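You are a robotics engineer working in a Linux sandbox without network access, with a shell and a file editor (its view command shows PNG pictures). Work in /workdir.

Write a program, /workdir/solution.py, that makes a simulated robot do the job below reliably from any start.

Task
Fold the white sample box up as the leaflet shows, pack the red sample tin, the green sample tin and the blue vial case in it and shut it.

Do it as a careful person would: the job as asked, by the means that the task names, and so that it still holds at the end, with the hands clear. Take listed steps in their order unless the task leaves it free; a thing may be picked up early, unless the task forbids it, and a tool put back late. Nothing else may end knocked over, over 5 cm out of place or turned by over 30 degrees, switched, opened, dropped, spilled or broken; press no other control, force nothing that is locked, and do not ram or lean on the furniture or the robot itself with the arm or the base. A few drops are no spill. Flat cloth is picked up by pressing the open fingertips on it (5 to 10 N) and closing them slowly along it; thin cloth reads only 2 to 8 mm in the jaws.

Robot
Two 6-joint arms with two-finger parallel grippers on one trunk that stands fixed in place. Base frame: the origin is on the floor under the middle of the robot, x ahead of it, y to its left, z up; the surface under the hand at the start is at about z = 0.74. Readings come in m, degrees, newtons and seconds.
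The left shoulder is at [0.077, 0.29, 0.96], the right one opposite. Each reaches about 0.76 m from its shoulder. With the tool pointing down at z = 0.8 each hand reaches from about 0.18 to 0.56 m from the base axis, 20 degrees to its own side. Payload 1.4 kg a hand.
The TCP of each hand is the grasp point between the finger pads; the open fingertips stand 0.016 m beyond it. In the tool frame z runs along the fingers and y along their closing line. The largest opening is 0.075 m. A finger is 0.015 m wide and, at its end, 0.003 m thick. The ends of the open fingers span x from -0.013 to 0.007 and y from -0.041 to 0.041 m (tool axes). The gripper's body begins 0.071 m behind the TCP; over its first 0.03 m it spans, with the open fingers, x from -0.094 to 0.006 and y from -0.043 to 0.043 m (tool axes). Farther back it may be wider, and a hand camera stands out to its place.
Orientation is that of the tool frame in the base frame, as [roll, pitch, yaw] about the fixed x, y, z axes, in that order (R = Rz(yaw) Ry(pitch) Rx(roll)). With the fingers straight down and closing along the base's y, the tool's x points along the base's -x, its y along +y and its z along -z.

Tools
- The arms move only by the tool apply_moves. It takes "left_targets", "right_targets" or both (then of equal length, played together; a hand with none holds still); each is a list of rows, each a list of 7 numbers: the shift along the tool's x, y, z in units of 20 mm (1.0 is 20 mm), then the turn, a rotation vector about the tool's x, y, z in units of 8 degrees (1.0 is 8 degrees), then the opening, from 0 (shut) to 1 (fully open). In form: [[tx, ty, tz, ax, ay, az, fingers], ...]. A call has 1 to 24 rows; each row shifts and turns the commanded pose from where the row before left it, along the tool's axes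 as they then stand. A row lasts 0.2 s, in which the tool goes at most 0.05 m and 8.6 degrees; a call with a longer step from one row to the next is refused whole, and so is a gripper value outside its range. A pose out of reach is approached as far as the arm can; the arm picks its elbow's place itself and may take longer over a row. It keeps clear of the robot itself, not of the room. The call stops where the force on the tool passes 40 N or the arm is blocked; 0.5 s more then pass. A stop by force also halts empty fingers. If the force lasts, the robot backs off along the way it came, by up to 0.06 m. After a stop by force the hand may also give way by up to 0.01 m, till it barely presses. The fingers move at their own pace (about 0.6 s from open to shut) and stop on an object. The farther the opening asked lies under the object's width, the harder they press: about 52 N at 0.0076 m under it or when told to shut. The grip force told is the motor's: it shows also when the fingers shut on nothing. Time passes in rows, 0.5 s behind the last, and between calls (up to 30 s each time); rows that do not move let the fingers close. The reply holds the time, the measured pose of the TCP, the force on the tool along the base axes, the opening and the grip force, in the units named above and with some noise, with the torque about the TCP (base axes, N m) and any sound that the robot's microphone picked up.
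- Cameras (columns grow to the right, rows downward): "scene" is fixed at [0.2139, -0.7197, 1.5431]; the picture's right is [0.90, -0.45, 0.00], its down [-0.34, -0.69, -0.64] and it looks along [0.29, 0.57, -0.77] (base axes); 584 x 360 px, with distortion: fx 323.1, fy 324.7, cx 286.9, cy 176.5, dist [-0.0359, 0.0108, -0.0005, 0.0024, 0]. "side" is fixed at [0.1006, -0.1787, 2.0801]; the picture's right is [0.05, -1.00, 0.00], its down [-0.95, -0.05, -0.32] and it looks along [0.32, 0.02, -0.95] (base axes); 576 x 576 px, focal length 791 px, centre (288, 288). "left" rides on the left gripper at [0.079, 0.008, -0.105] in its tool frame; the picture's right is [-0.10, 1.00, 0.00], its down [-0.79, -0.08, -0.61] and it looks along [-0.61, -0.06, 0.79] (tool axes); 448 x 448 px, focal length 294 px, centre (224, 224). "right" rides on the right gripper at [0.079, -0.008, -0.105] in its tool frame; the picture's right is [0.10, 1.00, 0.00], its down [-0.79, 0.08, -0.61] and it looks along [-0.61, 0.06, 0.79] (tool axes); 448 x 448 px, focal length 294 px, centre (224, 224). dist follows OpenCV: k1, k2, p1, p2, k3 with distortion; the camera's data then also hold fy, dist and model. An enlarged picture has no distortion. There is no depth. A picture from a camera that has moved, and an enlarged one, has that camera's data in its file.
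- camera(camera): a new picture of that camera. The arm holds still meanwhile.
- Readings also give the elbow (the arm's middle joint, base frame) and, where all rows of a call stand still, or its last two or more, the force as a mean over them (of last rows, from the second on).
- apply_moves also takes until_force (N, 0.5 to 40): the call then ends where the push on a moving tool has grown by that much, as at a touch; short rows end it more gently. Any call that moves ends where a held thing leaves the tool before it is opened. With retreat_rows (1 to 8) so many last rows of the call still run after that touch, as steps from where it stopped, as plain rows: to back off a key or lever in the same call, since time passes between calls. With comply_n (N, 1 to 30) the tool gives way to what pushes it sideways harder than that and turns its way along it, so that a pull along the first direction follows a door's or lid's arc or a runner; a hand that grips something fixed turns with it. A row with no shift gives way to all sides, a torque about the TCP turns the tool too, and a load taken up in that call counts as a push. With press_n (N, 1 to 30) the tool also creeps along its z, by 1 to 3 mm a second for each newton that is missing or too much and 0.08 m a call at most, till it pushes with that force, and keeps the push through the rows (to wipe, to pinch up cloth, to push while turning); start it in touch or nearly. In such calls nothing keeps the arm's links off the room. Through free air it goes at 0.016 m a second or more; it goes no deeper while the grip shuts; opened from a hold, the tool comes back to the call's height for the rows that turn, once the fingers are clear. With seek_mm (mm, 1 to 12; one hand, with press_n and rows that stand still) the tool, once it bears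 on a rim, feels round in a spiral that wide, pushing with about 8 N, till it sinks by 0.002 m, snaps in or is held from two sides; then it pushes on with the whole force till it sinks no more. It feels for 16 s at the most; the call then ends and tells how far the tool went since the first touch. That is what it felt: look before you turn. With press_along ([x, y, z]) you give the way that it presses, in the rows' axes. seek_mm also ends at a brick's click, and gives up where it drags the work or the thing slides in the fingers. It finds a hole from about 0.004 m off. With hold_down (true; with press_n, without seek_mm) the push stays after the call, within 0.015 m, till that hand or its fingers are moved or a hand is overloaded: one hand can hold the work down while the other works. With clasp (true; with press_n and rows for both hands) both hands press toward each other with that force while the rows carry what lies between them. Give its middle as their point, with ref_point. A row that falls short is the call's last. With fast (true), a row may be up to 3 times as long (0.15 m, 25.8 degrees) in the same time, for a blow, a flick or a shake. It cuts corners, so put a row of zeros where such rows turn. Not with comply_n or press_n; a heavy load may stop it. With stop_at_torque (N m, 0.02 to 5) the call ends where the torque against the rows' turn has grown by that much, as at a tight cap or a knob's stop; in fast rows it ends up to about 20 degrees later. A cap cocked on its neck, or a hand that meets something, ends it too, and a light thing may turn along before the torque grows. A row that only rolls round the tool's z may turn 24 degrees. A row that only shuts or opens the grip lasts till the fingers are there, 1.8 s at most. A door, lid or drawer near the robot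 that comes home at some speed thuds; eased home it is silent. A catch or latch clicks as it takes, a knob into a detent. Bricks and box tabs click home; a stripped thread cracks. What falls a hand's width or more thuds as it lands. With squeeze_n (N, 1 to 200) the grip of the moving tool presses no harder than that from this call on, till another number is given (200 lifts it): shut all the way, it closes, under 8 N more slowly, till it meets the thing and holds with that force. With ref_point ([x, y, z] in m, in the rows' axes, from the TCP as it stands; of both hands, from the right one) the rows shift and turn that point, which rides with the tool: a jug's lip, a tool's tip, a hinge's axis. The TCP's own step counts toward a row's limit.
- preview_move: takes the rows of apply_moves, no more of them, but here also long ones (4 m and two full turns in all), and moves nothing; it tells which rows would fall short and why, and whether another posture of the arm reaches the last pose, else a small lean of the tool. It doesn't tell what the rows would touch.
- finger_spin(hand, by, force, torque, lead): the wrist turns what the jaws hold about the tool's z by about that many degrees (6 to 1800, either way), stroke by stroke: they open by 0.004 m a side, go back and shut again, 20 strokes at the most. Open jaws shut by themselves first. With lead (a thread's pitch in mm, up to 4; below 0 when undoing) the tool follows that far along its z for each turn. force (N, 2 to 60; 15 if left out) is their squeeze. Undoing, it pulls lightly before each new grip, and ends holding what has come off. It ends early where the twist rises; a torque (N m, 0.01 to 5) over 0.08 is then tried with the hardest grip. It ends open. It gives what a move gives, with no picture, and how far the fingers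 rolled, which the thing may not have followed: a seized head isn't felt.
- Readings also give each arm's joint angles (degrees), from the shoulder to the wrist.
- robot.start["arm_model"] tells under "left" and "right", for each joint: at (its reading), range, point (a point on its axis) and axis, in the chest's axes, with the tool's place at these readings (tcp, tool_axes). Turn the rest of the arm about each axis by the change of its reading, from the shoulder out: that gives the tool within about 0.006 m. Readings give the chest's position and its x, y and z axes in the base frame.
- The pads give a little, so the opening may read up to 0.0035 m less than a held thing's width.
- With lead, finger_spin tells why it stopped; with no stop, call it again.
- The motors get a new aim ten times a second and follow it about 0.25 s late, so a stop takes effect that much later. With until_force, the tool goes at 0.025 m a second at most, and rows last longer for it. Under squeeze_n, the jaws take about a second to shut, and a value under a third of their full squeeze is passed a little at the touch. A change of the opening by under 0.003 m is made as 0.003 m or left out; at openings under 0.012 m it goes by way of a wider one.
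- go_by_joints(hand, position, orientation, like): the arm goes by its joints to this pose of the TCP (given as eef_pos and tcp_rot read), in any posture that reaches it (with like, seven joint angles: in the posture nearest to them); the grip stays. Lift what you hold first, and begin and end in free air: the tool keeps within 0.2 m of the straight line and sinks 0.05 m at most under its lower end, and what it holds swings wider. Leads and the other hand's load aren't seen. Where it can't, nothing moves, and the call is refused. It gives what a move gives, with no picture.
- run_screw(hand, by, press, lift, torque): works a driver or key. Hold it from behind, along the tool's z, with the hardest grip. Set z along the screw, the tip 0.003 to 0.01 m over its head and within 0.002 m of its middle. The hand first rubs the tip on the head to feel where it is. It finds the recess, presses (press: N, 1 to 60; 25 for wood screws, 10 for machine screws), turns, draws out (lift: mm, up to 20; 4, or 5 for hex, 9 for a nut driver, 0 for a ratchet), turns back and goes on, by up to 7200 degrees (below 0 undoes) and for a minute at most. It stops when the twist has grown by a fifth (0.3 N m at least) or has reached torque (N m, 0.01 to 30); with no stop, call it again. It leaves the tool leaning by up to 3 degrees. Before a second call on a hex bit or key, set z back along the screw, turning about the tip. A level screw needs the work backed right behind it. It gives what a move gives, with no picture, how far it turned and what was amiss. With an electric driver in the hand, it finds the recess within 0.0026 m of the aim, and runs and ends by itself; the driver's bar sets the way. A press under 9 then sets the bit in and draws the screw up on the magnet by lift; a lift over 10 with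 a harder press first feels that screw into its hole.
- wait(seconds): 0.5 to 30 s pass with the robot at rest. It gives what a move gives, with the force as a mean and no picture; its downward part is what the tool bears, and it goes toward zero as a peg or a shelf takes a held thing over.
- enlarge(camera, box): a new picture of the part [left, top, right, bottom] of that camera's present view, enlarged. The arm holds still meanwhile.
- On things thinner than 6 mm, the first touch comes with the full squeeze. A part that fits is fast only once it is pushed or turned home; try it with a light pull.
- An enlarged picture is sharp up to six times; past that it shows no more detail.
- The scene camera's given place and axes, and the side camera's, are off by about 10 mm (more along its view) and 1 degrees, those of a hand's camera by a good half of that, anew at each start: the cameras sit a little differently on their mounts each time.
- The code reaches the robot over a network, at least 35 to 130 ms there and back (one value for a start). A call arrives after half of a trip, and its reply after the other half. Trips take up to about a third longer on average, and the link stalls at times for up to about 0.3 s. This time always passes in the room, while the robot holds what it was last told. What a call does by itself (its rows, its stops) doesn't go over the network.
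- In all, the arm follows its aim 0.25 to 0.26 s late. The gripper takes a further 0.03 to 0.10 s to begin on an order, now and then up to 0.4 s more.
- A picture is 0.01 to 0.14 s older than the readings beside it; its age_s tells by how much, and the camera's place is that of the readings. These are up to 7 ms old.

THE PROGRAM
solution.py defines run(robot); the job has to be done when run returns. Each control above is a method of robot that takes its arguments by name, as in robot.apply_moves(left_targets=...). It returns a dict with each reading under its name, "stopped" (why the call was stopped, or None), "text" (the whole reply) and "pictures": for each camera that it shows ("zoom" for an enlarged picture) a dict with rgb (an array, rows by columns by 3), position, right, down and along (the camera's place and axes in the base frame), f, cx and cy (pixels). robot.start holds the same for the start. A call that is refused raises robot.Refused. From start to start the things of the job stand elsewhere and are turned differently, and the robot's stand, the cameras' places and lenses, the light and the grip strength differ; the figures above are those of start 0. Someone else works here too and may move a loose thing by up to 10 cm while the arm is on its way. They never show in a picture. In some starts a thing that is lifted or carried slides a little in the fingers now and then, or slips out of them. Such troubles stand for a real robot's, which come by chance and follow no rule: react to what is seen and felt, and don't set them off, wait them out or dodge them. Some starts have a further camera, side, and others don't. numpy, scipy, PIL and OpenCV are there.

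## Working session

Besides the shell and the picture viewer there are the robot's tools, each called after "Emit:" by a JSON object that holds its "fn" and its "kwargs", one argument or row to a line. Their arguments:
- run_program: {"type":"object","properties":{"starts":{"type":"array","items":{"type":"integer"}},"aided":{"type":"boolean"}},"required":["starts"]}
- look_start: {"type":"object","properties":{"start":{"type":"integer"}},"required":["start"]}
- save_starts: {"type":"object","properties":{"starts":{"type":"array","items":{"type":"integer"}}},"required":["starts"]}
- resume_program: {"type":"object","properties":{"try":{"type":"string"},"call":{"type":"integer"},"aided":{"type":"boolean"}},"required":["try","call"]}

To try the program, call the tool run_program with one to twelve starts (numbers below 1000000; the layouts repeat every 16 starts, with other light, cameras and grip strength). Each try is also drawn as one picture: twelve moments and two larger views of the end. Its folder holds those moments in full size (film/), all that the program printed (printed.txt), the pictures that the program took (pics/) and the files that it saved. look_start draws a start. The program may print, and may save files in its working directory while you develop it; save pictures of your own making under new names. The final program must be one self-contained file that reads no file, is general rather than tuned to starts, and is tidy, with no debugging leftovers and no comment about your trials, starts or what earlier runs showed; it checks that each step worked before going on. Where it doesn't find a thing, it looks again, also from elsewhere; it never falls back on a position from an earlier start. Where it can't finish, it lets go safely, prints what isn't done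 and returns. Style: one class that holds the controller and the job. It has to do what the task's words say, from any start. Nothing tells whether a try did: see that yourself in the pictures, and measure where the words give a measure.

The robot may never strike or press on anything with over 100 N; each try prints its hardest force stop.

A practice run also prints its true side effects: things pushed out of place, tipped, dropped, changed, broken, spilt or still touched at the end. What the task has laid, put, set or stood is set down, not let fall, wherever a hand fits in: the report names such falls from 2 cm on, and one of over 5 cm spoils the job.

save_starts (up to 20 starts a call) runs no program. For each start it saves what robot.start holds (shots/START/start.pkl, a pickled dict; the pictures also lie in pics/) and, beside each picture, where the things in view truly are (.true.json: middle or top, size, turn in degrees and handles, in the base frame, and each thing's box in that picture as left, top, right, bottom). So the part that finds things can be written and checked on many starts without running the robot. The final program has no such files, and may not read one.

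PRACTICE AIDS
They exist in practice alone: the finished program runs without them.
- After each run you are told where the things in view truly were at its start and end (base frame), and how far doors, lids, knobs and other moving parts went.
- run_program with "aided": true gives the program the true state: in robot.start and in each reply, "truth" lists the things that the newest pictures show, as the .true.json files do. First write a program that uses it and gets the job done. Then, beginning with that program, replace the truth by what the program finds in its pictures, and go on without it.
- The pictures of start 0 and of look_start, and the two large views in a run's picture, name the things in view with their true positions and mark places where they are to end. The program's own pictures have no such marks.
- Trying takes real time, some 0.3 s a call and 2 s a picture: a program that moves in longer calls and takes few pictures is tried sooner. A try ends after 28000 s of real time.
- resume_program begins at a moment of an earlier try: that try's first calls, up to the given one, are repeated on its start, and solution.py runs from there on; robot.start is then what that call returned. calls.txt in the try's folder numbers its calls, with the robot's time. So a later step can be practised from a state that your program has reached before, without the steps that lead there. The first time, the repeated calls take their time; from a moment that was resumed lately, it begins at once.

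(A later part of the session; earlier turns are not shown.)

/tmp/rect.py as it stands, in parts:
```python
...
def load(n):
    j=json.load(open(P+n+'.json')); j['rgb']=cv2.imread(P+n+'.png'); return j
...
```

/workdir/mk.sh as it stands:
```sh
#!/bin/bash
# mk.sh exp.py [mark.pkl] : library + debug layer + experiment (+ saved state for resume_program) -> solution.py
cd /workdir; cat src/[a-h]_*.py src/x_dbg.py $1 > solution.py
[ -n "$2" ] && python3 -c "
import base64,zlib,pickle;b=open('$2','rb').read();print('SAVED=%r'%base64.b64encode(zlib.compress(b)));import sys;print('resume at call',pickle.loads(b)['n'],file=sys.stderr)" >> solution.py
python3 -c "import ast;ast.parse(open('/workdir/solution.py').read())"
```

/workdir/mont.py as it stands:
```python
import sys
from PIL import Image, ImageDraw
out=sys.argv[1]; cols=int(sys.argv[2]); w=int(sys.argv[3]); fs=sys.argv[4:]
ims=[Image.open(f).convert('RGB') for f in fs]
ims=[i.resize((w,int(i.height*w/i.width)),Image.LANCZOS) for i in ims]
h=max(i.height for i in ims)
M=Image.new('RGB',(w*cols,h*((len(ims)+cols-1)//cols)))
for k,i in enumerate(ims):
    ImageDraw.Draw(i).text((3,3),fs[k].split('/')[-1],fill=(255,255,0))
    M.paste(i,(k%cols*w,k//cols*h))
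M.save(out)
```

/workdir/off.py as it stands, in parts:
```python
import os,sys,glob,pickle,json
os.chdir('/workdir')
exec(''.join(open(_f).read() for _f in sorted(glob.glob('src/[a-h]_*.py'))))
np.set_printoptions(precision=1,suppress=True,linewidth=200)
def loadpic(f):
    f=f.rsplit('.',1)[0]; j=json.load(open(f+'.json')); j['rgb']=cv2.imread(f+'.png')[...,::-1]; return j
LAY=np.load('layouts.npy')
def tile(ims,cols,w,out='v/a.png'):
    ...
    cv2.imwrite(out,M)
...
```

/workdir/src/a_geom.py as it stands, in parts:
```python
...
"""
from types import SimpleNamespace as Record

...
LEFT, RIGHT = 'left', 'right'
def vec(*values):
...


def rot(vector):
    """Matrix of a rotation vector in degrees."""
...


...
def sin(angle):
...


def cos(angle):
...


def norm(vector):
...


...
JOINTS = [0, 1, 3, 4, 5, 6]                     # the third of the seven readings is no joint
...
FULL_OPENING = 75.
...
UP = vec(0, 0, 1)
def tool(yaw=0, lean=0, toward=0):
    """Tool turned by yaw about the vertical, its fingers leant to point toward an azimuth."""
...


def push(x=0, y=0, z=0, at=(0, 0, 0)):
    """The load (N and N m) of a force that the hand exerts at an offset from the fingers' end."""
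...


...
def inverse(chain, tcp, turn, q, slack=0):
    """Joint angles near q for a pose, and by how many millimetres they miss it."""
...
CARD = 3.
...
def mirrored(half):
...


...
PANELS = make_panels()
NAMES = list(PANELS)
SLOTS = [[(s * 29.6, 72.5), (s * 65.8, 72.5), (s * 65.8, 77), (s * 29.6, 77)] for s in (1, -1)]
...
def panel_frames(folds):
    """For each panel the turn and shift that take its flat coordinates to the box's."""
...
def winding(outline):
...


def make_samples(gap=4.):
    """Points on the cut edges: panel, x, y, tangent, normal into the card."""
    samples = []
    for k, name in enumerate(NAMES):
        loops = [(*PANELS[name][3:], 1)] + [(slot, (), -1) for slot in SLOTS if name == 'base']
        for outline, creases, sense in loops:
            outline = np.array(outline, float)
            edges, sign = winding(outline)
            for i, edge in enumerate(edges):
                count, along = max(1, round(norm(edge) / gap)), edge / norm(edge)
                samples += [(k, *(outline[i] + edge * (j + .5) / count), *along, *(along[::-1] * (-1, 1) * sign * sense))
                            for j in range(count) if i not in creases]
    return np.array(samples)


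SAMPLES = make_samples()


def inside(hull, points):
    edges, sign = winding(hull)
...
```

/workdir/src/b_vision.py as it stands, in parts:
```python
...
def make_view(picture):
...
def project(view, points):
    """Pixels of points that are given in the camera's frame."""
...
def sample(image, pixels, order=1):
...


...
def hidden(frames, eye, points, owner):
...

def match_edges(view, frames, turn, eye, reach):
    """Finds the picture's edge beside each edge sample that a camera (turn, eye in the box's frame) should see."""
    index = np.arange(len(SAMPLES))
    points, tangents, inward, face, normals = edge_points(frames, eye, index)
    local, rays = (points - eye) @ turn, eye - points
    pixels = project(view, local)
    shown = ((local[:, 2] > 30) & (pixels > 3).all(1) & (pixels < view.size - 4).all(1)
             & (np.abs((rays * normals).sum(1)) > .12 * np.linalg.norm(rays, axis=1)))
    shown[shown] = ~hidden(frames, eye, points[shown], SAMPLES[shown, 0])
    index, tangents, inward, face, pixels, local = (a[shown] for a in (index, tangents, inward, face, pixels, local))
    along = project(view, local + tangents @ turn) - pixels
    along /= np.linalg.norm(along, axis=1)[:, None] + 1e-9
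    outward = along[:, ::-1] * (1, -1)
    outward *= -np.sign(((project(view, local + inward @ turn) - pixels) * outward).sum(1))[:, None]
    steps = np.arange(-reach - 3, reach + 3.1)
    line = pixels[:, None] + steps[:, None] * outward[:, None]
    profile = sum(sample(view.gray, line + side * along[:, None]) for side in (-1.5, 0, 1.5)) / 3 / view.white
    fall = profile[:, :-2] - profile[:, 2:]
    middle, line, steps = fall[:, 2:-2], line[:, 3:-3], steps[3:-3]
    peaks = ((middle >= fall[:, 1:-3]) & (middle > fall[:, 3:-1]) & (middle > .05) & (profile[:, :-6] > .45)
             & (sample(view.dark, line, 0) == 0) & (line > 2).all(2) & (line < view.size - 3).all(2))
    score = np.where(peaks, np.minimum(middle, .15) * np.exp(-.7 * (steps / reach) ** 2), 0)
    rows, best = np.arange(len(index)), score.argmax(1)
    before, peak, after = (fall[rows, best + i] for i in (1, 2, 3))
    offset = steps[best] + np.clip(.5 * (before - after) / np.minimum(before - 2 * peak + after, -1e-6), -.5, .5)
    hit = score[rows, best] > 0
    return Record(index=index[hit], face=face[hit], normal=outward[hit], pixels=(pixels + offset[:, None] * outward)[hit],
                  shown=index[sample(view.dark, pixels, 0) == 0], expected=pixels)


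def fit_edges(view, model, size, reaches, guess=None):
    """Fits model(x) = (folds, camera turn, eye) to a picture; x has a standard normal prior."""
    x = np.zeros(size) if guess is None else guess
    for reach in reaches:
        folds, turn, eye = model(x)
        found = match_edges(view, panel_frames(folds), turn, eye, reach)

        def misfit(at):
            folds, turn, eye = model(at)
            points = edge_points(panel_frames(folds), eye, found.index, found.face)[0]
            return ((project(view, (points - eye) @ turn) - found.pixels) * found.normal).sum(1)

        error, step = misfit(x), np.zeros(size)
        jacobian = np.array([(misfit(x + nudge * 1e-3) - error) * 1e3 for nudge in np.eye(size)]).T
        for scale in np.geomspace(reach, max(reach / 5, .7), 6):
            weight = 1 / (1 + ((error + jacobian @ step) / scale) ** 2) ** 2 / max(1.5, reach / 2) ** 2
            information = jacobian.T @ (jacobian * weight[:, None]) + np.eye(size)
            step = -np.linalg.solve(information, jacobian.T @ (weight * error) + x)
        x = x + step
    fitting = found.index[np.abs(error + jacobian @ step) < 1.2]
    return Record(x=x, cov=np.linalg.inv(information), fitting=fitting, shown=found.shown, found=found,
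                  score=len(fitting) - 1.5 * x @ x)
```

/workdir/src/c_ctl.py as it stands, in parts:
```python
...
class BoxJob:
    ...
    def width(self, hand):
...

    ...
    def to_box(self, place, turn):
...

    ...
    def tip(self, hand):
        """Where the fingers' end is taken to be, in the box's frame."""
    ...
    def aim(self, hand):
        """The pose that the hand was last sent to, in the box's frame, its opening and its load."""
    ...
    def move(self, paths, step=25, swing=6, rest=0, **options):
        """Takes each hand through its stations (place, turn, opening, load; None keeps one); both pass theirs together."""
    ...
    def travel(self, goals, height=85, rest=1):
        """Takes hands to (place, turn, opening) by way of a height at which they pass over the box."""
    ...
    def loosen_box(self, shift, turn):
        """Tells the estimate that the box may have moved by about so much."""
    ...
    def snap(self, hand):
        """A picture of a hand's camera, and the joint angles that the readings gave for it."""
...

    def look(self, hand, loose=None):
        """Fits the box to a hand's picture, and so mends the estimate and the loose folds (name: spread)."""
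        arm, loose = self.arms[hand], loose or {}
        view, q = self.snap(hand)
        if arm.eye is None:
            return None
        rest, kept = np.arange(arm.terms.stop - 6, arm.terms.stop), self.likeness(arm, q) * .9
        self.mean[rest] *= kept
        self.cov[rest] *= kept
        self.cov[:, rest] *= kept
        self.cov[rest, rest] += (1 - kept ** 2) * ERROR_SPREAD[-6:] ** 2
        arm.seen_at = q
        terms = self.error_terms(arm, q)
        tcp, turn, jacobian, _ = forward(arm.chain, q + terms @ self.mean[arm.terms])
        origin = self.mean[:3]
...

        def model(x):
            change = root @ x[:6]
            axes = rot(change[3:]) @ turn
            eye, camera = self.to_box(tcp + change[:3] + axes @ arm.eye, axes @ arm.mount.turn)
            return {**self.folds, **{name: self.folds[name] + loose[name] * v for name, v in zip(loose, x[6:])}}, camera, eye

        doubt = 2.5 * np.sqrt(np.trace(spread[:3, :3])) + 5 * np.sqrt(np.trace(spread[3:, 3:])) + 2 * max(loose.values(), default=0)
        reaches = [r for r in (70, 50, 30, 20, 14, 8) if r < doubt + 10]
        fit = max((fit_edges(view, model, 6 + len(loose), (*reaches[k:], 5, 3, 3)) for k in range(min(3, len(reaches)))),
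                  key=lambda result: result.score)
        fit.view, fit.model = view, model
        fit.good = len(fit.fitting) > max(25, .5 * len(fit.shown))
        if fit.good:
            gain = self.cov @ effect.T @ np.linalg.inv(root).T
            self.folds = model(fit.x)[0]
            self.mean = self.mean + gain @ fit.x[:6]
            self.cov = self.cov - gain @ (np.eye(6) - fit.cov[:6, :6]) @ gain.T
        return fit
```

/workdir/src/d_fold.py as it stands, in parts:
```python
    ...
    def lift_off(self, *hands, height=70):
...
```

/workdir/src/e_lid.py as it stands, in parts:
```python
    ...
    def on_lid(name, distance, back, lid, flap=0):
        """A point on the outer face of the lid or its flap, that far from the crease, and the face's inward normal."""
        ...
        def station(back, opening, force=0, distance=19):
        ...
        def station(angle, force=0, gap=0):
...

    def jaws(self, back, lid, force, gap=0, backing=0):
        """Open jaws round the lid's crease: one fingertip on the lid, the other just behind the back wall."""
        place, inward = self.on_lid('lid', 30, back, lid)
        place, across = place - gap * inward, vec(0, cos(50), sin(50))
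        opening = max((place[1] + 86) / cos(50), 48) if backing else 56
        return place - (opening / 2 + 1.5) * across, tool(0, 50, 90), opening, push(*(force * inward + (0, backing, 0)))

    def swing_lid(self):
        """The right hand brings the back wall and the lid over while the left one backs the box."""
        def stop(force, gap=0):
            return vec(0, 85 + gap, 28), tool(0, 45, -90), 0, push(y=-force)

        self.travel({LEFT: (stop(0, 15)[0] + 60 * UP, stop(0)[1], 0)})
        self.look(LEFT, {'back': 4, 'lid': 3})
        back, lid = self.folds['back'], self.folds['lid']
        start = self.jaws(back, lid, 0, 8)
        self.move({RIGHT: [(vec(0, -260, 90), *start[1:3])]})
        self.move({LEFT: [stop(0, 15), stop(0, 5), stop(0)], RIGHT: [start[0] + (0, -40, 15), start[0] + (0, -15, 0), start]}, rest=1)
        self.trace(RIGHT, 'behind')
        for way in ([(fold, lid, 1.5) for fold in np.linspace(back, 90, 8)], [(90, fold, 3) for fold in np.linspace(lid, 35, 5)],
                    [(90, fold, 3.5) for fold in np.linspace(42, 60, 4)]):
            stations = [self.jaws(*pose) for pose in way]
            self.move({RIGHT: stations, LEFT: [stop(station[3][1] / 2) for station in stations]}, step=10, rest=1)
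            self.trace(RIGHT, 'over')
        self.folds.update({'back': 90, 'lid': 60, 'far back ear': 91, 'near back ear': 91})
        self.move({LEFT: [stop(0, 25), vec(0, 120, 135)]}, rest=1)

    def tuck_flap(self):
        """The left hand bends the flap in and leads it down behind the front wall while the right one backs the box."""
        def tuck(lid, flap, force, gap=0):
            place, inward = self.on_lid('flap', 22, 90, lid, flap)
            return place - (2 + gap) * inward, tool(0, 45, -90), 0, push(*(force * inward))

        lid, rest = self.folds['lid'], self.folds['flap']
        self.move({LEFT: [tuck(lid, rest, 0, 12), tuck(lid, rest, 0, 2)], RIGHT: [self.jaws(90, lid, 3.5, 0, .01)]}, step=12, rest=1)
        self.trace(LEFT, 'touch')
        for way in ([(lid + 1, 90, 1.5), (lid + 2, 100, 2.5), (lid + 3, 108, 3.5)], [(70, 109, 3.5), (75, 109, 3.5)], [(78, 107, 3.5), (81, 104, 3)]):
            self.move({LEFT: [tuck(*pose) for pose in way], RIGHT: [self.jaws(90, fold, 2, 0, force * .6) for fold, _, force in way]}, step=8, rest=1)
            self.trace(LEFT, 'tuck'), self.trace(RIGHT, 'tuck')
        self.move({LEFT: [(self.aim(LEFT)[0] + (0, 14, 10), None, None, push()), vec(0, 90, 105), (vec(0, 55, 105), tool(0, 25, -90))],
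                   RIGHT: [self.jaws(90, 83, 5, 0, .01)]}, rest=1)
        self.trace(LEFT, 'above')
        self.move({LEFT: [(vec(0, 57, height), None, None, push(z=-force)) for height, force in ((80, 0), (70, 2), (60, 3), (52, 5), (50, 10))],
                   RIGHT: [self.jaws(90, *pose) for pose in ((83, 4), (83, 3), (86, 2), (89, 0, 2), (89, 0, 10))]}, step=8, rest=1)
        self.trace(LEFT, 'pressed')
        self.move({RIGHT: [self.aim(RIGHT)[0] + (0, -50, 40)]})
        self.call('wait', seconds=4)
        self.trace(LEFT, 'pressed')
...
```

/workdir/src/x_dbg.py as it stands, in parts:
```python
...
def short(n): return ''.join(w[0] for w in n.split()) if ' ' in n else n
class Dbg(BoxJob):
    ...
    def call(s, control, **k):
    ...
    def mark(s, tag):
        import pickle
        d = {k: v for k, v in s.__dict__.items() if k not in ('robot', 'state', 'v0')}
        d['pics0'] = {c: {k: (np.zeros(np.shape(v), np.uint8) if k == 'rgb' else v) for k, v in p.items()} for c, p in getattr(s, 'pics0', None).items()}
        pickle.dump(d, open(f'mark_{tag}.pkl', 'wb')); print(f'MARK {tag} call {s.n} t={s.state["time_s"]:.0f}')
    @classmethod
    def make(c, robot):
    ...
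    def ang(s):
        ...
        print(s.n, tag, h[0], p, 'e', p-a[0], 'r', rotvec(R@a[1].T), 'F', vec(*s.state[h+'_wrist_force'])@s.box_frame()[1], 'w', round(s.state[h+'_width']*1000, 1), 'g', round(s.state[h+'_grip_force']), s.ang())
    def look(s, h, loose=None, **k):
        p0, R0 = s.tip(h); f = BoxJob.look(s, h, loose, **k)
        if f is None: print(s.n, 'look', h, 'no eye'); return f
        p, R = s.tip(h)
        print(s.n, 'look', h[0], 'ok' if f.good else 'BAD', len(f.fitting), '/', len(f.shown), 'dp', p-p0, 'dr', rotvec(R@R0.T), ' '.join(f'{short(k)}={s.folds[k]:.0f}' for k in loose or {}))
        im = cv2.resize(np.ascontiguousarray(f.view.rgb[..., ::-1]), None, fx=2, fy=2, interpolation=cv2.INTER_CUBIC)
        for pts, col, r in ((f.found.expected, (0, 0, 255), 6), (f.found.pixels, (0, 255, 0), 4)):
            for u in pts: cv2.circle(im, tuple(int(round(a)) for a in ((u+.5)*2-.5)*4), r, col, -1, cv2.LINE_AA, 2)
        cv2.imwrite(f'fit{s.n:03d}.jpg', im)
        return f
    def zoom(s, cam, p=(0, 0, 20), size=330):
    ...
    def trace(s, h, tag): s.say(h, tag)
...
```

View /workdir/runs/063_start15/pics/344_left.png

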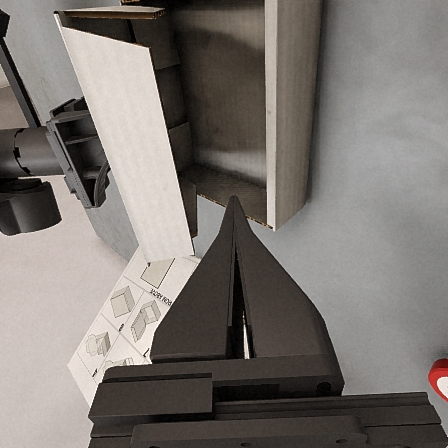

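View /workdir/start0/pics/000_side.png

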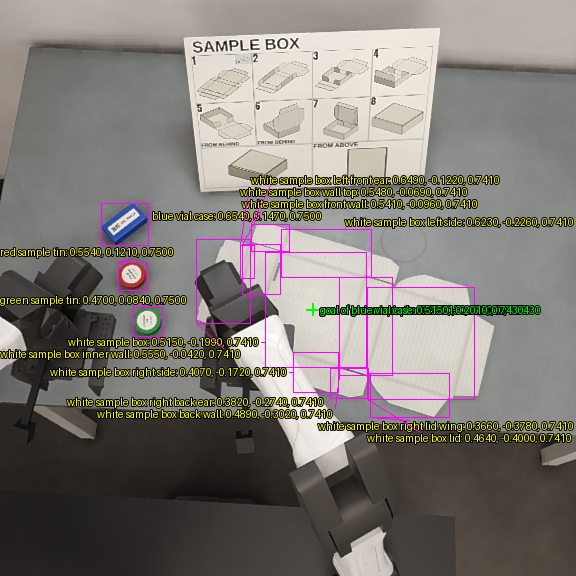

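```bash
cd /workdir
python3 - <<'E'
import re
p='src/a_geom.py'; s=open(p).read()
old=s[s.index('def make_samples'):s.index('SAMPLES = make_samples()')]
new='''def make_samples(gap=4.):
    """Points on the edges: panel, x, y, tangent, normal into the card, and the panel whose fold makes it an edge."""
    corners = {('top', 1): 'inner', ('top', 3): 'top', ('lid', 0): 'far wing', ('lid', 2): 'near wing', ('lid', 3): 'flap'}
    samples = []
    for k, name in enumerate(NAMES):
        loops = [(*PANELS[name][3:], 1)] + [(slot, (), -1) for slot in SLOTS if name == 'base']
        for outline, creases, sense in loops:
            outline = np.array(outline, float)
            edges, sign = winding(outline)
            for i, edge in enumerate(edges):
                count, along, fold = max(1, round(norm(edge) / gap)), edge / norm(edge), corners.get((name, i))
                inward = along[::-1] * (-1, 1) * sign * sense
                first = outline[i] - inward * CARD / 2 * bool(fold)
                samples += [(k, *(first + edge * (j + .5) / count), *along, *inward, NAMES.index(fold or 'base'))
                            for j in range(count) if fold or i not in creases]
    return np.array(samples)


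'''
s=s.replace(old,new); open(p,'w').write(s)
p='src/b_vision.py'; s=open(p).read()
s=s.replace('''def match_edges(view, frames, turn, eye, reach):
    """Finds the picture's edge beside each edge sample that a camera (turn, eye in the box's frame) should see."""
    index = np.arange(len(SAMPLES))
''','''def match_edges(view, folds, turn, eye, reach):
    """Finds the picture's edge beside each edge sample that a camera (turn, eye in the box's frame) should see."""
    frames = panel_frames(folds)
    index = np.flatnonzero(np.array([folds.get(name, 90) > 55 for name in NAMES])[SAMPLES[:, 7].astype(int)])
''')
s=s.replace('''shown[shown] = ~hidden(frames, eye, points[shown], SAMPLES[shown, 0])''','''shown &= (SAMPLES[index, 7] == 0) | (face < 0)
    shown[shown] = ~hidden(frames, eye, points[shown], SAMPLES[index[shown], 0])''')
s=s.replace("found = match_edges(view, panel_frames(folds), turn, eye, reach)","found = match_edges(view, folds, turn, eye, reach)")
s=s.replace("shown=index[sample(view.dark, pixels, 0) == 0], expected=pixels)","shown=index[(sample(view.dark, pixels, 0) == 0) & (profile[:, reach] > .33)], expected=pixels)")
open(p,'w').write(s)
E
grep -n "344\|look" runs/063_start15/printed.txt | head -20; ls runs/063_start15 runs/063_start15/pics | tr '\n' ' '; cat runs/063_start15/printed.txt | cut -c1-220
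```

```text
1:275 look l ok 98 / 164 dp [-0.6 -0.5  0.7] dr [-0.3 -0.1 -0.3] back=41 lid=12
6:282 look l BAD 5 / 27 dp [ 0.   0.1 -0.1] dr [0. 0. 0.] lid=60
20:293 look l ok 26 / 38 dp [ 1.9 -0.2  0.9] dr [-0.  -0.4 -0.1] lid=90
runs/063_start15: calls.txt film film.png fit275.jpg fit282.jpg fit293.jpg log.txt mark_over.pkl mark_shut.pkl pics printed.txt solution.py  runs/063_start15/pics: 334_zoom.json 334_zoom.png 336_left.json 336_left.png 344_left.json 344_left.png 355_left.json 355_left.png 356_zoom.json 356_zoom.png 275 look l ok 98 / 164 dp [-0.6 -0.5  0.7] dr [-0.3 -0.1 -0.3] back=41 lid=12
277 behind r [  -1.6 -165.3   25.3] e [-1.3 -2.2 -3.6] r [-0.4  0.4  0.4] F [ 3.8 -1.4 -1.5] w 55.9 g 0 back=42 fbe=91 fw=101 inner=88 lid=11 nbe=94 nw=98 top=92 | d [ 2.1 6. -0.6 0.8] t0
278 over r [ -1.9 -96.   56.9] e [-1.9 -0.2 -0.7] r [0.7 0.5 0.4] F [ 3.8 -2.4 -2.5] w 55.9 g 0 back=89 fbe=91 fw=101 inner=88 lid=14 nbe=94 nw=98 top=92 | d [ 2.1 6. -0.6 0.8] t0
279 over r [ -1.8 -87.   52.4] e [-1.8 -2.4 -0.9] r [ 0.5  0.8 -0.1] F [ 0.7 -4.1  4.1] w 55.9 g 0 back=91 fbe=92 fw=101 inner=88 lid=27 nbe=94 nw=98 top=92 | d [ 3.1 5. -0.6 0.8] t0
280 over r [ -2.1 -78.3  45.2] e [-2.1 -2.9  1. ] r [ 0.6  0.6 -0.1] F [ 0.1 -4.   5.1] w 56.2 g 0 back=91 fbe=93 fw=101 flap=76 inner=88 lid=48 nbe=94 nw=98 top=92 | d [ 3.1 5. -0.6 0.8] t0
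282 look l BAD 5 / 27 dp [ 0.   0.1 -0.1] dr [0. 0. 0.] lid=60
back=91 fbe=93 fw=101 flap=76 lid=48 nbe=94 nw=98 top=92 | d [ 3.1 7. -0.6 0.8] t0
MARK over call 282 t=618
283 touch l [ -3.3  54.9 144.6] e [-4.4  2.1 -2.1] r [ 0.1  1.1 -0.1] F [-0.6  1.4  2.2] w 0.0 g 40 back=91 fbe=92 fw=101 flap=88 inner=88 lid=38 nbe=94 nw=98 top=92 | d [ 0.1 11. -0.6 0.8] t0
284 tuck l [ -3.5  44.3 127.7] e [-3.5 -3.8  0.5] r [-0.4  0.3 -0.3] F [0.2 2.4 3. ] w 0.0 g 40 back=91 fbe=92 fw=101 flap=114 inner=88 lid=41 nbe=94 nw=98 top=92 | d [ 0.1 11. -0.6 0.8] t0
284 tuck r [ -3.6 -75.5  49.7] e [-3.8  0.2 -1.4] r [0.4 0.6 0.4] F [-0.7 -2.9  2. ] w 48.3 g 0 back=91 fbe=92 fw=101 flap=114 inner=88 lid=41 nbe=94 nw=98 top=92 | d [ 0.1 11. -0.6 0.8] t0
285 tuck l [-3.2 57.4 75. ] e [ -3.2 -10.3   7.2] r [-1.9 -0.6 -1. ] F [ 0.7 -0.7  1.9] w 0.0 g 40 back=91 fbe=91 fw=101 flap=76 inner=88 lid=41 nbe=94 nw=98 top=92 | d [ 0.1 20. -0.6 1.8] t0
285 tuck r [ -3.4 -66.9  46.1] e [-3.4  3.6  7.2] r [2.2 0.4 0.7] F [-1.3 -3.   6.1] w 51.7 g 1 back=91 fbe=91 fw=101 flap=76 inner=88 lid=41 nbe=94 nw=98 top=92 | d [ 0.1 20. -0.6 1.8] t0
286 tuck l [-2.4 62.3 58. ] e [-2.4 -8.4  5.8] r [-1.8 -0.2 -0.8] F [ 0.9 -0.4  2.1] w 0.0 g 40 back=91 fbe=91 fw=101 flap=76 inner=88 lid=44 nbe=94 nw=98 top=92 | d [ 0.1 20. -0.6 1.8] t0
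286 tuck r [ -3.2 -66.2  44.9] e [-3.2  3.8  9.5] r [2.5 0.7 0.6] F [-0.8 -1.7  5.5] w 51.7 g 2 back=91 fbe=91 fw=101 flap=76 inner=88 lid=44 nbe=94 nw=98 top=92 | d [ 0.1 20. -0.6 1.8] t0
287 above l [  3.   56.9 103.8] e [ 3.   1.8 -1.2] r [ 0.3 -0.9  0.5] F [-3.7  2.7 -0.1] w 0.0 g 40 back=91 fbe=91 fw=101 flap=112 inner=88 lid=44 nbe=94 nw=98 top=92 | d [ 0.1 20. -0.6 1.8] t0
288 pressed l [-9.1 74.9 27.8] e [ -9.1  17.9 -22.2] r [ 4.6  1.2 -0.1] F [-1.2 -0.2  6. ] w 0.0 g 40 back=90 fbe=91 flap=102 inner=88 lid=51 nbe=94 nw=98 top=92 | d [-0.9 20. -0.6 1.8] t0
290 pressed l [-8.7 75.  27.3] e [ -8.7  18.  -22.7] r [ 4.5  1.1 -0.2] F [-0.8 -0.4  6.7] w 0.0 g 40 back=90 fbe=91 flap=103 inner=88 lid=50 nw=98 top=92 | d [-0.9 20. -0.6 1.8] t0
back=56 fbe=91 fw=100 flap=76 inner=88 lid=26 nbe=94 nw=98 top=92 | d [-0.9 23. -0.6 1.8] t0
293 look l ok 26 / 38 dp [ 1.9 -0.2  0.9] dr [-0.  -0.4 -0.1] lid=90
back=56 fbe=91 fw=100 flap=76 inner=88 lid=26 nbe=94 nw=98 top=92 | d [-0.6 22.9 -0.6 1.7] t0
MARK shut call 294 t=644
```

```bash
cd /workdir; python3 - <<'E'
p='src/b_vision.py'; s=open(p).read()
s=s.replace('''    return Record(x=x, cov=np.linalg.inv(information), fitting=fitting, shown=found.shown, found=found,
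                  score=len(fitting) - 1.5 * x @ x)''','''    missing = np.setdiff1d(found.shown, fitting)
    return Record(x=x, cov=np.linalg.inv(information), fitting=fitting, missing=missing, found=found, model=model,
                  score=len(fitting) - .25 * len(missing) - 1.5 * x @ x)


def support(fit, name):
    """How many of a panel's edge samples a fit found in the picture, and how many it missed."""
    return tuple(int((SAMPLES[index, 0] == NAMES.index(name)).sum()) for index in (fit.fitting, fit.missing))


def own_shape(view, eye, turn, opening):
    """Where a hand's camera (eye and turn in the tool's frame) sees its own fingers, generously."""
    corners = mirrored([(0, opening / 2 + 6), (-60, opening / 2 + 36)][::-1])
    points = [(5, side * (opening / 2 + out), z) for side, out, z in ((1, 6, 20), (1, 36, -45), (-1, 36, -45), (-1, 6, 20))]
    outline = project(view, (np.array(points) - eye) @ turn)
    mask = cv2.fillConvexPoly(np.zeros_like(view.dark), outline.astype(np.int32), 1)
    mask[int(outline[:, 1].max()) - 15:] = 1
    return mask''').replace('''    corners = mirrored([(0, opening / 2 + 6), (-60, opening / 2 + 36)][::-1])
''','')
open(p,'w').write(s)
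p='src/c_ctl.py'; s=open(p).read()
s=s.replace('''    def look(self, hand, loose=None):
        """Fits the box to a hand's picture, and so mends the estimate and the loose folds (name: spread)."""
        arm, loose = self.arms[hand], loose or {}
        view, q = self.snap(hand)
        if arm.eye is None:
            return None
''','''    def look(self, hand, loose=None, guesses=({},)):
        """Fits the box to a hand's picture, and so mends the estimate and the loose folds (name: spread).

        The fit sets out from each of the guesses, which are folds that differ from those believed.
        """
        arm, loose = self.arms[hand], loose or {}
        view, q = self.snap(hand)
        if arm.eye is None:
            return None
        if self.folds['front'] > 60:    # the inside of the box is now as dark as the grippers
            view.dark &= own_shape(view, arm.eye, arm.mount.turn, self.width(hand))
''')
old=s[s.index("        def model(x):\n            change"):s.index("        if fit.good:")]
new='''        def model(folds, x):
            change = root @ x[:6]
            axes = rot(change[3:]) @ turn
            eye, camera = self.to_box(tcp + change[:3] + axes @ arm.eye, axes @ arm.mount.turn)
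            return {**folds, **{name: folds[name] + loose[name] * v for name, v in zip(loose, x[6:])}}, camera, eye

        doubt = 2.5 * np.sqrt(np.trace(spread[:3, :3])) + 5 * np.sqrt(np.trace(spread[3:, 3:])) + 2 * max(loose.values(), default=0)
        reaches = [r for r in (70, 50, 30, 20, 14, 8) if r < doubt + 10]
        fit = max((fit_edges(view, partial(model, {**self.folds, **guess}), 6 + len(loose), (*reaches[k:], 5, 3, 3))
                   for guess in guesses for k in range(min(3, len(reaches)))), key=lambda result: result.score)
        fit.view = view
        fit.good = len(fit.fitting) > max(25, .8 * len(fit.missing))
'''
s=s.replace(old,new).replace("self.folds = model(fit.x)[0]","self.folds = fit.model(fit.x)[0]")
open(p,'w').write(s)
p='src/a_geom.py'; s=open(p).read()
s=s.replace("from types import","from functools import partial\nfrom types import"); open(p,'w').write(s)
p='src/x_dbg.py'; s=open(p).read()
s=s.replace("len(f.fitting), '/', len(f.shown),","len(f.fitting), '-', len(f.missing),").replace("""' '.join(f'{short(k)}={s.folds[k]:.0f}' for k in loose or {}))""","""' '.join(f'{short(k)}={s.folds[k]:.0f}{support(f, k)}' for k in loose or {}))""")
s=s.replace("    def look(s, h, loose=None, **k):\n        p0, R0 = s.tip(h); f = BoxJob.look(s, h, loose, **k)","    def look(s, h, loose=None, guesses=({},)):\n        p0, R0 = s.tip(h); f = BoxJob.look(s, h, loose, guesses)")
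s=s.replace("pickle.dump(d, open","d['state0'] = {k: v for k, v in s.state.items() if k != 'pictures'}\n        pickle.dump(d, open")
open(p,'w').write(s)
E
cat >> off.py <<'E'
exec(open('src/x_dbg.py').read())
def offline(run, mark, pic, call=None):
    "a Dbg whose camera gives that picture"
    s=Dbg.__new__(Dbg); s.__dict__.update(pickle.load(open(f'runs/{run}/mark_{mark}.pkl','rb')))
    P=loadpic(f'runs/{run}/pics/{pic}'); h=pic.split('_')[1]; a=s.arms[h]; v=make_view(P); T=v.turn@a.mount.turn.T; tcp=v.eye-T@a.mount.eye
    q=inverse(a.chain,tcp,T,a.q,5)[0]; q7=np.zeros(7); q7[JOINTS]=q
    s.state={h+'_eef_pos':tcp/1000,h+'_tcp_rot':Rotation.from_matrix(T).as_euler('xyz',degrees=True),h+'_joint angles':q7,h+'_width':a.opening/1000}
    s.call=lambda c,**k:{'pictures':{h:P}}
    return s,h
E
cat > /tmp/t.py <<'E'
exec(open('/workdir/off.py').read())
import time
s,h=offline('063_start15','over','344_left'); s.loosen_box(3,1)
t=time.time(); s.look(h,{'lid':5,'flap':4},[{'lid':a} for a in (40,55,70)]); print(time.time()-t)
os.rename('fit282.jpg','v/a.jpg')
s,h=offline('063_start15','shut','355_left'); s.loosen_box(3,1)
t=time.time(); s.look(h,{'lid':5,'back':5},[{'lid':a,'back':b,'flap':76} for a,b in ((90,90),(75,88),(60,85),(45,70),(30,55))]); print(time.time()-t)
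os.rename('fit294.jpg','v/b.jpg')
tile([cv2.imread('v/a.jpg'),cv2.imread('v/b.jpg')],2,700)
E
python3 /tmp/t.py
```

```text
282 look l ok 122 - 28 dp [-2.1 -3.1  0.1] dr [-0.1  0.1 -0.1] lid=49(0, 0) flap=75(49, 3)
0.3845810890197754
294 look l ok 116 - 87 dp [  0.6 -16.   -0.2] dr [-0.2 -0.  -0.3] lid=27(0, 0) back=56(0, 4)
0.601776123046875
```

View /workdir/v/a.png

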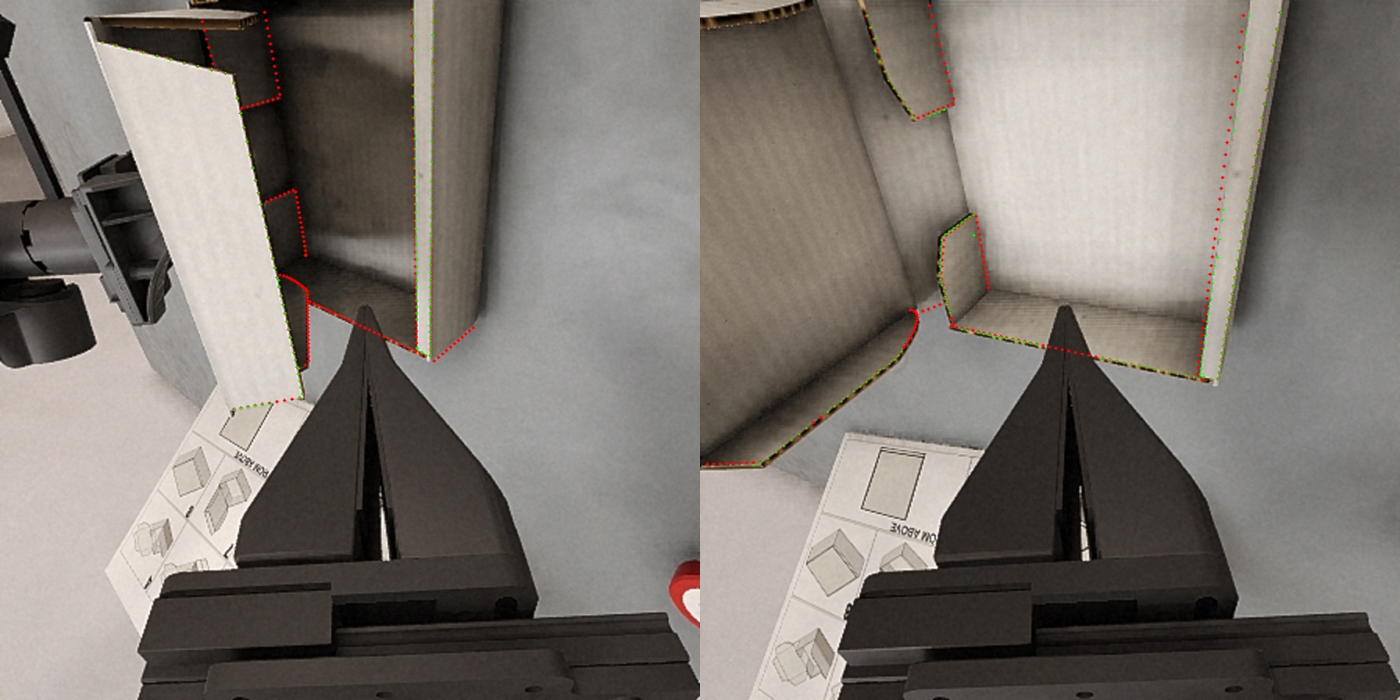

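```bash
cd /workdir; python3 - <<'E'
p='src/e_lid.py'; s=open(p).read()
s=s[:s.index("    def jaws(self")]+'''    def swing_lid(self):
        """The right hand's open jaws bring the lid over till one fingertip is on it and the other behind the back wall."""
        def jaws(back, lid, force, gap=0):
            place, inward = self.on_lid('lid', 57, back, lid)
            return (place - gap * inward - FULL_OPENING / 2 * vec(0, cos(45), sin(45)), tool(0, 45, 90), FULL_OPENING,
                    push(*(force * inward)))

        def stop(force, gap=0):
            return vec(0, 85 + gap, 28), tool(0, 45, -90), 0, push(y=-force)

        self.travel({LEFT: (stop(0, 15)[0] + 60 * UP, stop(0)[1], 0)})
        self.look(LEFT, {'back': 4, 'lid': 3})
        back, lid = self.folds['back'], self.folds['lid']
        start = jaws(back, lid, 0, 24)
        self.move({RIGHT: [(vec(0, -270, 100), *start[1:3])]})
        self.move({LEFT: [stop(0, 15), stop(0, 5), stop(0)], RIGHT: [start[0] + (0, -40, 15), start[0] + (0, -15, 0), start]}, rest=1)
        self.trace(RIGHT, 'behind')
        for way in ([(fold, lid, 1.5) for fold in np.linspace(back, 90, 8)], [(90, fold, 2) for fold in np.linspace(lid, 62, 8)]):
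            stations = [jaws(*pose) for pose in way]
            self.move({RIGHT: stations, LEFT: [stop(station[3][1] / 2) for station in stations]}, step=10, rest=1)
            self.trace(RIGHT, 'over')
        self.move({RIGHT: [self.aim(RIGHT)[0] + (0, 4, 0)]}, rest=1)
        self.folds.update({'back': 90, 'lid': 62, 'far back ear': 91, 'near back ear': 91})
        self.move({LEFT: [stop(0, 30), vec(0, 125, 135)]}, rest=1)
        self.loosen_box(4, 1.5)
        self.look(LEFT, {'lid': 5, 'flap': 4}, [{'lid': fold} for fold in (48, 60, 72)])

    def tuck_flap(self):
        """The left hand takes the lid's front corner between its fingertips, bends the flap in and leads it into the box."""
        rest, lid = self.folds['flap'], self.folds['lid']
        backing = self.aim(RIGHT)[3]

        def corner(fold, flap, gap=0):
            upper, down = self.on_lid('lid', 122, 90, fold)
            lower, inward = self.on_lid('flap', 24, 90, fold, flap)
            span = lower - upper - gap / 2 * inward
            return (upper + span / 2 - gap * down, tool(0, np.degrees(np.arctan2(-span[2], span[1])), -90), norm(span),
                    push(*(.11 * max(flap - rest, 0) * inward + (gap == 0) * down)))

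        first = corner(lid, rest, 14)
        self.move({LEFT: [self.aim(LEFT)[0] + 30 * UP, (first[0] + (0, 10, 20), *first[1:3]), first, corner(lid, rest, 5)]}, step=15, rest=1)
        self.trace(LEFT, 'near')
        middle = max(lid, 66)
        for way in ([(lid, rest), ((lid + middle) / 2, rest + 5), (middle, rest + 10)], [(middle, flap) for flap in np.linspace(rest + 15, 108, 5)],
                    [(fold, 108) for fold in (70, 73, 76)], [(78, 108), (80, 106), (82, 102)]):
            stations = [corner(*pose) for pose in way]
            self.move({LEFT: stations, RIGHT: [(None, None, None, backing + push(y=-station[3][1])) for station in stations]}, step=8, rest=1)
            self.trace(LEFT, 'tuck')
        upper = self.on_lid('lid', 122, 90, 82)[0]
        self.move({LEFT: [(upper + (0, 17, 0), tool(0, 0, -90), 34, push(z=-1)), (upper + (0, 10, 2), tool(0, -8, -90), 20)],
                   RIGHT: [(None, None, None, backing + push(y=1))]}, rest=1)
        self.trace(LEFT, 'above')
        self.move({LEFT: [(vec(0, 52, height), tool(0), 20, push(z=-force)) for height, force in ((66, 2), (58, 4), (52, 6), (50, 10))]}, step=8, rest=1)
        self.trace(LEFT, 'pressed')
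        self.move({RIGHT: [(self.aim(RIGHT)[0] + (0, -50, 40), None, None, push())]})
        self.call('wait', seconds=4)
        self.trace(LEFT, 'pressed')
        self.lift_off(LEFT)
        self.folds.update(back=90, lid=90, flap=90)
'''
open(p,'w').write(s)
E
cat > exp/i6.py <<'E'


def run(robot):
    s = Dbg.make(robot); R = RIGHT; L = LEFT
    s.swing_lid(); print(s.ang())
    s.mark('over')
    s.tuck_flap()
    print(s.ang())
    s.call('wait', seconds=5); s.look(L, {'lid': 3}, [{'lid': a} for a in (90, 80, 65, 50)]); print(s.ang())
    s.zoom('scene', (0, -0, 40), 350)
    s.call('wait', seconds=20); s.zoom('side', (0, -0, 40), 350); print(s.ang())
    s.mark('shut')
E
./mk.sh exp/i6.py runs/062_start15/mark_raised.pkl
```

```text
resume at call 273
```

Emit:
{"fn": "resume_program", "kwargs": {
  "try": "062_start15",
  "call": 273,
  "aided": true
}}

```text
start 15: the program ran to its end; ended at 669 s after 24 calls; force stops 0; side effects: none; picture: runs/064_start15/film.png
truly, at the start (base frame, m): white sample box middle [0.353, -0.045, 0.741], turned -172.0 degrees; red sample tin middle [0.588, 0.24, 0.75], turned 145.0 degrees; white sample box inside top [0.353, -0.047, 0.743], turned -172.0 degrees; green sample tin middle [0.267, 0.242, 0.75], turned -108.0 degrees; blue vial case middle [0.358, 0.295, 0.75], turned -3.0 degrees; white sample box right side middle [0.243, -0.061, 0.741], turned to 0.0 degrees (shut 90.0, open 0.0); white sample box right front ear middle [0.228, 0.045, 0.741], turned to -0.0 degrees (shut 90.0, open 0.0); white sample box front wall middle [0.338, 0.06, 0.741], turned to -0.0 degrees (shut 90.0, open 0.0); white sample box wall top middle [0.334, 0.088, 0.741], turned to -0.0 degrees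 (shut 90.0, open 0.0); white sample box inner wall middle [0.33, 0.115, 0.741], turned to 0.0 degrees (shut 90.0, open 0.0); white sample box right back ear middle [0.258, -0.166, 0.741], turned to 0.0 degrees (shut 90.0, open 0.0); white sample box back wall middle [0.368, -0.15, 0.741], turned to -0.0 degrees (shut 90.0, open 0.0); white sample box left side middle [0.463, -0.029, 0.741], turned to 0.0 degrees (shut 90.0, open 0.0); white sample box left front ear middle [0.447, 0.077, 0.741], turned to -0.0 degrees (shut 90.0, open 0.0); white sample box left back ear middle [0.478, -0.134, 0.741], turned to 0.0 degrees (shut 90.0, open 0.0); white sample box right lid wing middle [0.283, -0.268, 0.741], turned to 0.0 degrees (shut 90.0, open 0.0)
truly, at the end (base frame, m): white sample box middle [0.385, -0.002, 0.741], turned -179.0 degrees; red sample tin middle [0.588, 0.24, 0.75], turned 145.0 degrees; white sample box inside top [0.385, -0.004, 0.743], turned -179.0 degrees; green sample tin middle [0.267, 0.242, 0.75], turned -108.0 degrees; blue vial case middle [0.358, 0.295, 0.75], turned -3.0 degrees; white sample box back wall middle [0.386, -0.085, 0.766], turned to 87.6 degrees (shut 90.0, open 0.0); white sample box wall top middle [0.385, 0.076, 0.79], turned to 91.4 degrees (shut 90.0, open 0.0); white sample box left back ear middle [0.445, -0.08, 0.766], turned to 89.4 degrees (shut 90.0, open 0.0); white sample box lid middle [0.386, -0.009, 0.787], turned to 94.8 degrees (shut 90.0, open 0.0); white sample box right back ear middle [0.327, -0.082, 0.766], turned to 89.5 degrees (shut 90.0, open 0.0); white sample box inner wall middle [0.385, 0.072, 0.766], turned to 87.8 degrees (shut 90.0, open 0.0); white sample box lid flap middle [0.385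, 0.068, 0.764], turned to 84.9 degrees (shut 90.0, open 0.0); white sample box front wall middle [0.385, 0.079, 0.766], turned to 89.4 degrees (shut 90.0, open 0.0); white sample box right front ear middle [0.327, 0.075, 0.766], turned to 89.6 degrees (shut 90.0, open 0.0); white sample box left lid wing middle [0.464, -0.006, 0.768], turned to 100.1 degrees (shut 90.0, open 0.0); white sample box left side middle [0.472, -0.002, 0.766], turned to 89.7 degrees (shut 90.0, open 0.0)
truly, parts that move: white sample box right side turns from 90 (shut) to 0 (open) degrees: 0 at the start, 0 to 90.3 on the way, 90.3 at the end; white sample box right front ear turns from 90 (shut) to 0 (open) degrees: -0 at the start, -0 to 89.6 on the way, 89.6 at the end; white sample box front wall turns from 90 (shut) to 0 (open) degrees: -0 at the start, -0 to 89.4 on the way, 89.4 at the end; white sample box wall top turns from 90 (shut) to 0 (open) degrees: -0 at the start, -0 to 91.6 on the way, 91.4 at the end; white sample box inner wall turns from 90 (shut) to 0 (open) degrees: 0 at the start, 0 to 87.8 on the way, 87.8 at the end; white sample box right back ear turns from 90 (shut) to 0 (open) degrees: 0 at the start, 0 to 93.9 on the way, 89.5 at the end; white sample box back wall turns from 90 (shut) to 0 (open) degrees: -0 at the start, -0 to 90.6 on the way, 87.6 at the end; white sample box left side turns from 90 (shut) to 0 (open) degrees: 0 at the start, 0 to 89.7 on the way, 89.7 at the end
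 -1.9 -201.8   33.4] e [-1.6 -2.3 -3.6] r [-0.3  0.5  0.3] F [ 3.7 -1.2 -2.8] w 74.9 g 0 back=43 fw=101 flap=76 inner=88 lid=11 nw=98 top=92 | d [ 2.1 6.7 -0.6 0.8] t0
278 over r [ -0.7 -97.9  80.1] e [-0.7 -0.   0. ] r [1.  0.3 0.6] F [ 4.1 -0.9  0.1] w 74.9 g 0 back=88 fbe=91 fw=101 inner=88 lid=16 nbe=94 nw=98 top=92 | d [2.1 5.7 0.4 0.8] t0
279 over r [ -1.8 -58.7  54.6] e [-1.8 -0.2  2.5] r [1.  0.5 0.5] F [-0.1 -1.1  4.3] w 74.9 g 0 back=91 fbe=91 fw=101 flap=76 inner=88 lid=56 nbe=94 nw=98 top=92 | d [ 3.1 5.7 -0.6 0.8] t0
282 look l ok 90 - 36 dp [-1.5 -2.4  0.1] dr [-0.  -0.  -0.3] lid=61(0, 0) flap=75(36, 1)
back=91 fbe=91 fw=101 flap=76 lid=60 nbe=94 nw=98 top=92 | d [ 1.  3.5 -0.6 0.5] t0
MARK over call 282 t=620
283 near l [ -3.3  47.3 109.6] e [-2.3  2.7 -3.8] r [ 0.7  0.3 -0. ] F [ 4.4 -4.2  0.5] w 47.1 g 0 back=91 fbe=91 fw=101 flap=76 inner=88 lid=63 nbe=94 nw=98 top=92 | d [ 1.  3.5 -0.6 0.5] t0
284 tuck l [-5.4 54.6 90.4] e [-5.4  4.6 -6.5] r [ 1.4  1.  -0.1] F [ 3.3 -2.  -0.6] w 41.4 g 0 back=90 fbe=91 fw=101 flap=76 inner=88 lid=69 nbe=94 nw=98 top=92 | d [ 0.  5.5 -0.6 1.5] t0
285 tuck l [-4.1 43.6 92.9] e [-4.1 -1.9 -2.3] r [-0.1  0.8 -0.4] F [ 4.9 -1.   1.3] w 34.6 g 1 back=85 fw=101 flap=99 inner=88 lid=73 nbe=93 nw=98 top=92 | d [ 2.  4.5 -0.6 0.5] t0
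286 tuck l [-4.5 49.3 72.7] e [-4.8 -1.9 -0.6] r [-0.   0.7 -0.3] F [0.7 1.5 2.7] w 34.6 g 1 back=86 fw=101 flap=100 inner=88 lid=81 nw=98 top=92 | d [ 2.  4.5 -0.6 0.5] t0
287 tuck l [-3.9 50.6 59.1] e [-3.9 -3.6  0.7] r [-0.7  0.4 -0.5] F [0.1 1.4 2. ] w 38.4 g 1 back=87 fw=100 flap=99 inner=88 lid=84 nw=98 top=92 | d [ 2.  5.5 -0.6 0.5] t0
288 above l [-0.9 48.5 69.2] e [-0.9 -0.5 -1.8] r [ 0.1 -0.1 -0.1] F [-5.7  5.2  0.2] w 19.8 g 0 back=87 fw=100 flap=91 inner=88 lid=85 nw=98 top=92 | d [ 4.  4.5 -0.6 -0.5] t0
289 pressed l [-5.6 59.8 44.1] e [-5.5  8.  -6. ] r [ 1.8  1.4 -0.2] F [ 1.  -1.4 11.3] w 19.8 g 0 back=88 fw=100 flap=85 inner=88 lid=95 nw=98 top=91 | d [-4. 14.5 -0.6 1.5] t0
291 pressed l [-5.8 59.3 44.1] e [-5.7  7.6 -5.9] r [ 1.7  1.4 -0.3] F [-0.3 -0.2 11.2] w 19.8 g 0 back=88 fw=100 flap=85 inner=88 lid=95 nw=98 top=91 | d [-4. 14.5 -0.6 1.5] t0
back=88 fw=100 flap=85 inner=88 lid=95 top=91 | d [-4. 14.5 -0.6 1.5] t0
294 look l ok 122 - 36 dp [6.  6.4 2.4] dr [ 0.5 -0.8  0. ] lid=92(62, 6)
back=88 fw=100 flap=85 inner=88 lid=95 top=91 | d [-2. 16.4 -0.7 1.2] t0
back=88 fw=100 flap=85 inner=88 lid=95 nw=98 top=91 | d [-2. 16.4 -0.7 1.2] t0
MARK shut call 297 t=669
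```

```bash
cd /workdir; ls runs/064_start15/pics; python3 mont.py v/a.png 3 600 runs/064_start15/fit294.jpg runs/064_start15/pics/*zoom.png
```

```text
335_zoom.json
335_zoom.png
337_left.json
337_left.png
344_left.json
344_left.png
357_left.json
357_left.png
358_zoom.json
358_zoom.png
360_zoom.json
360_zoom.png
```

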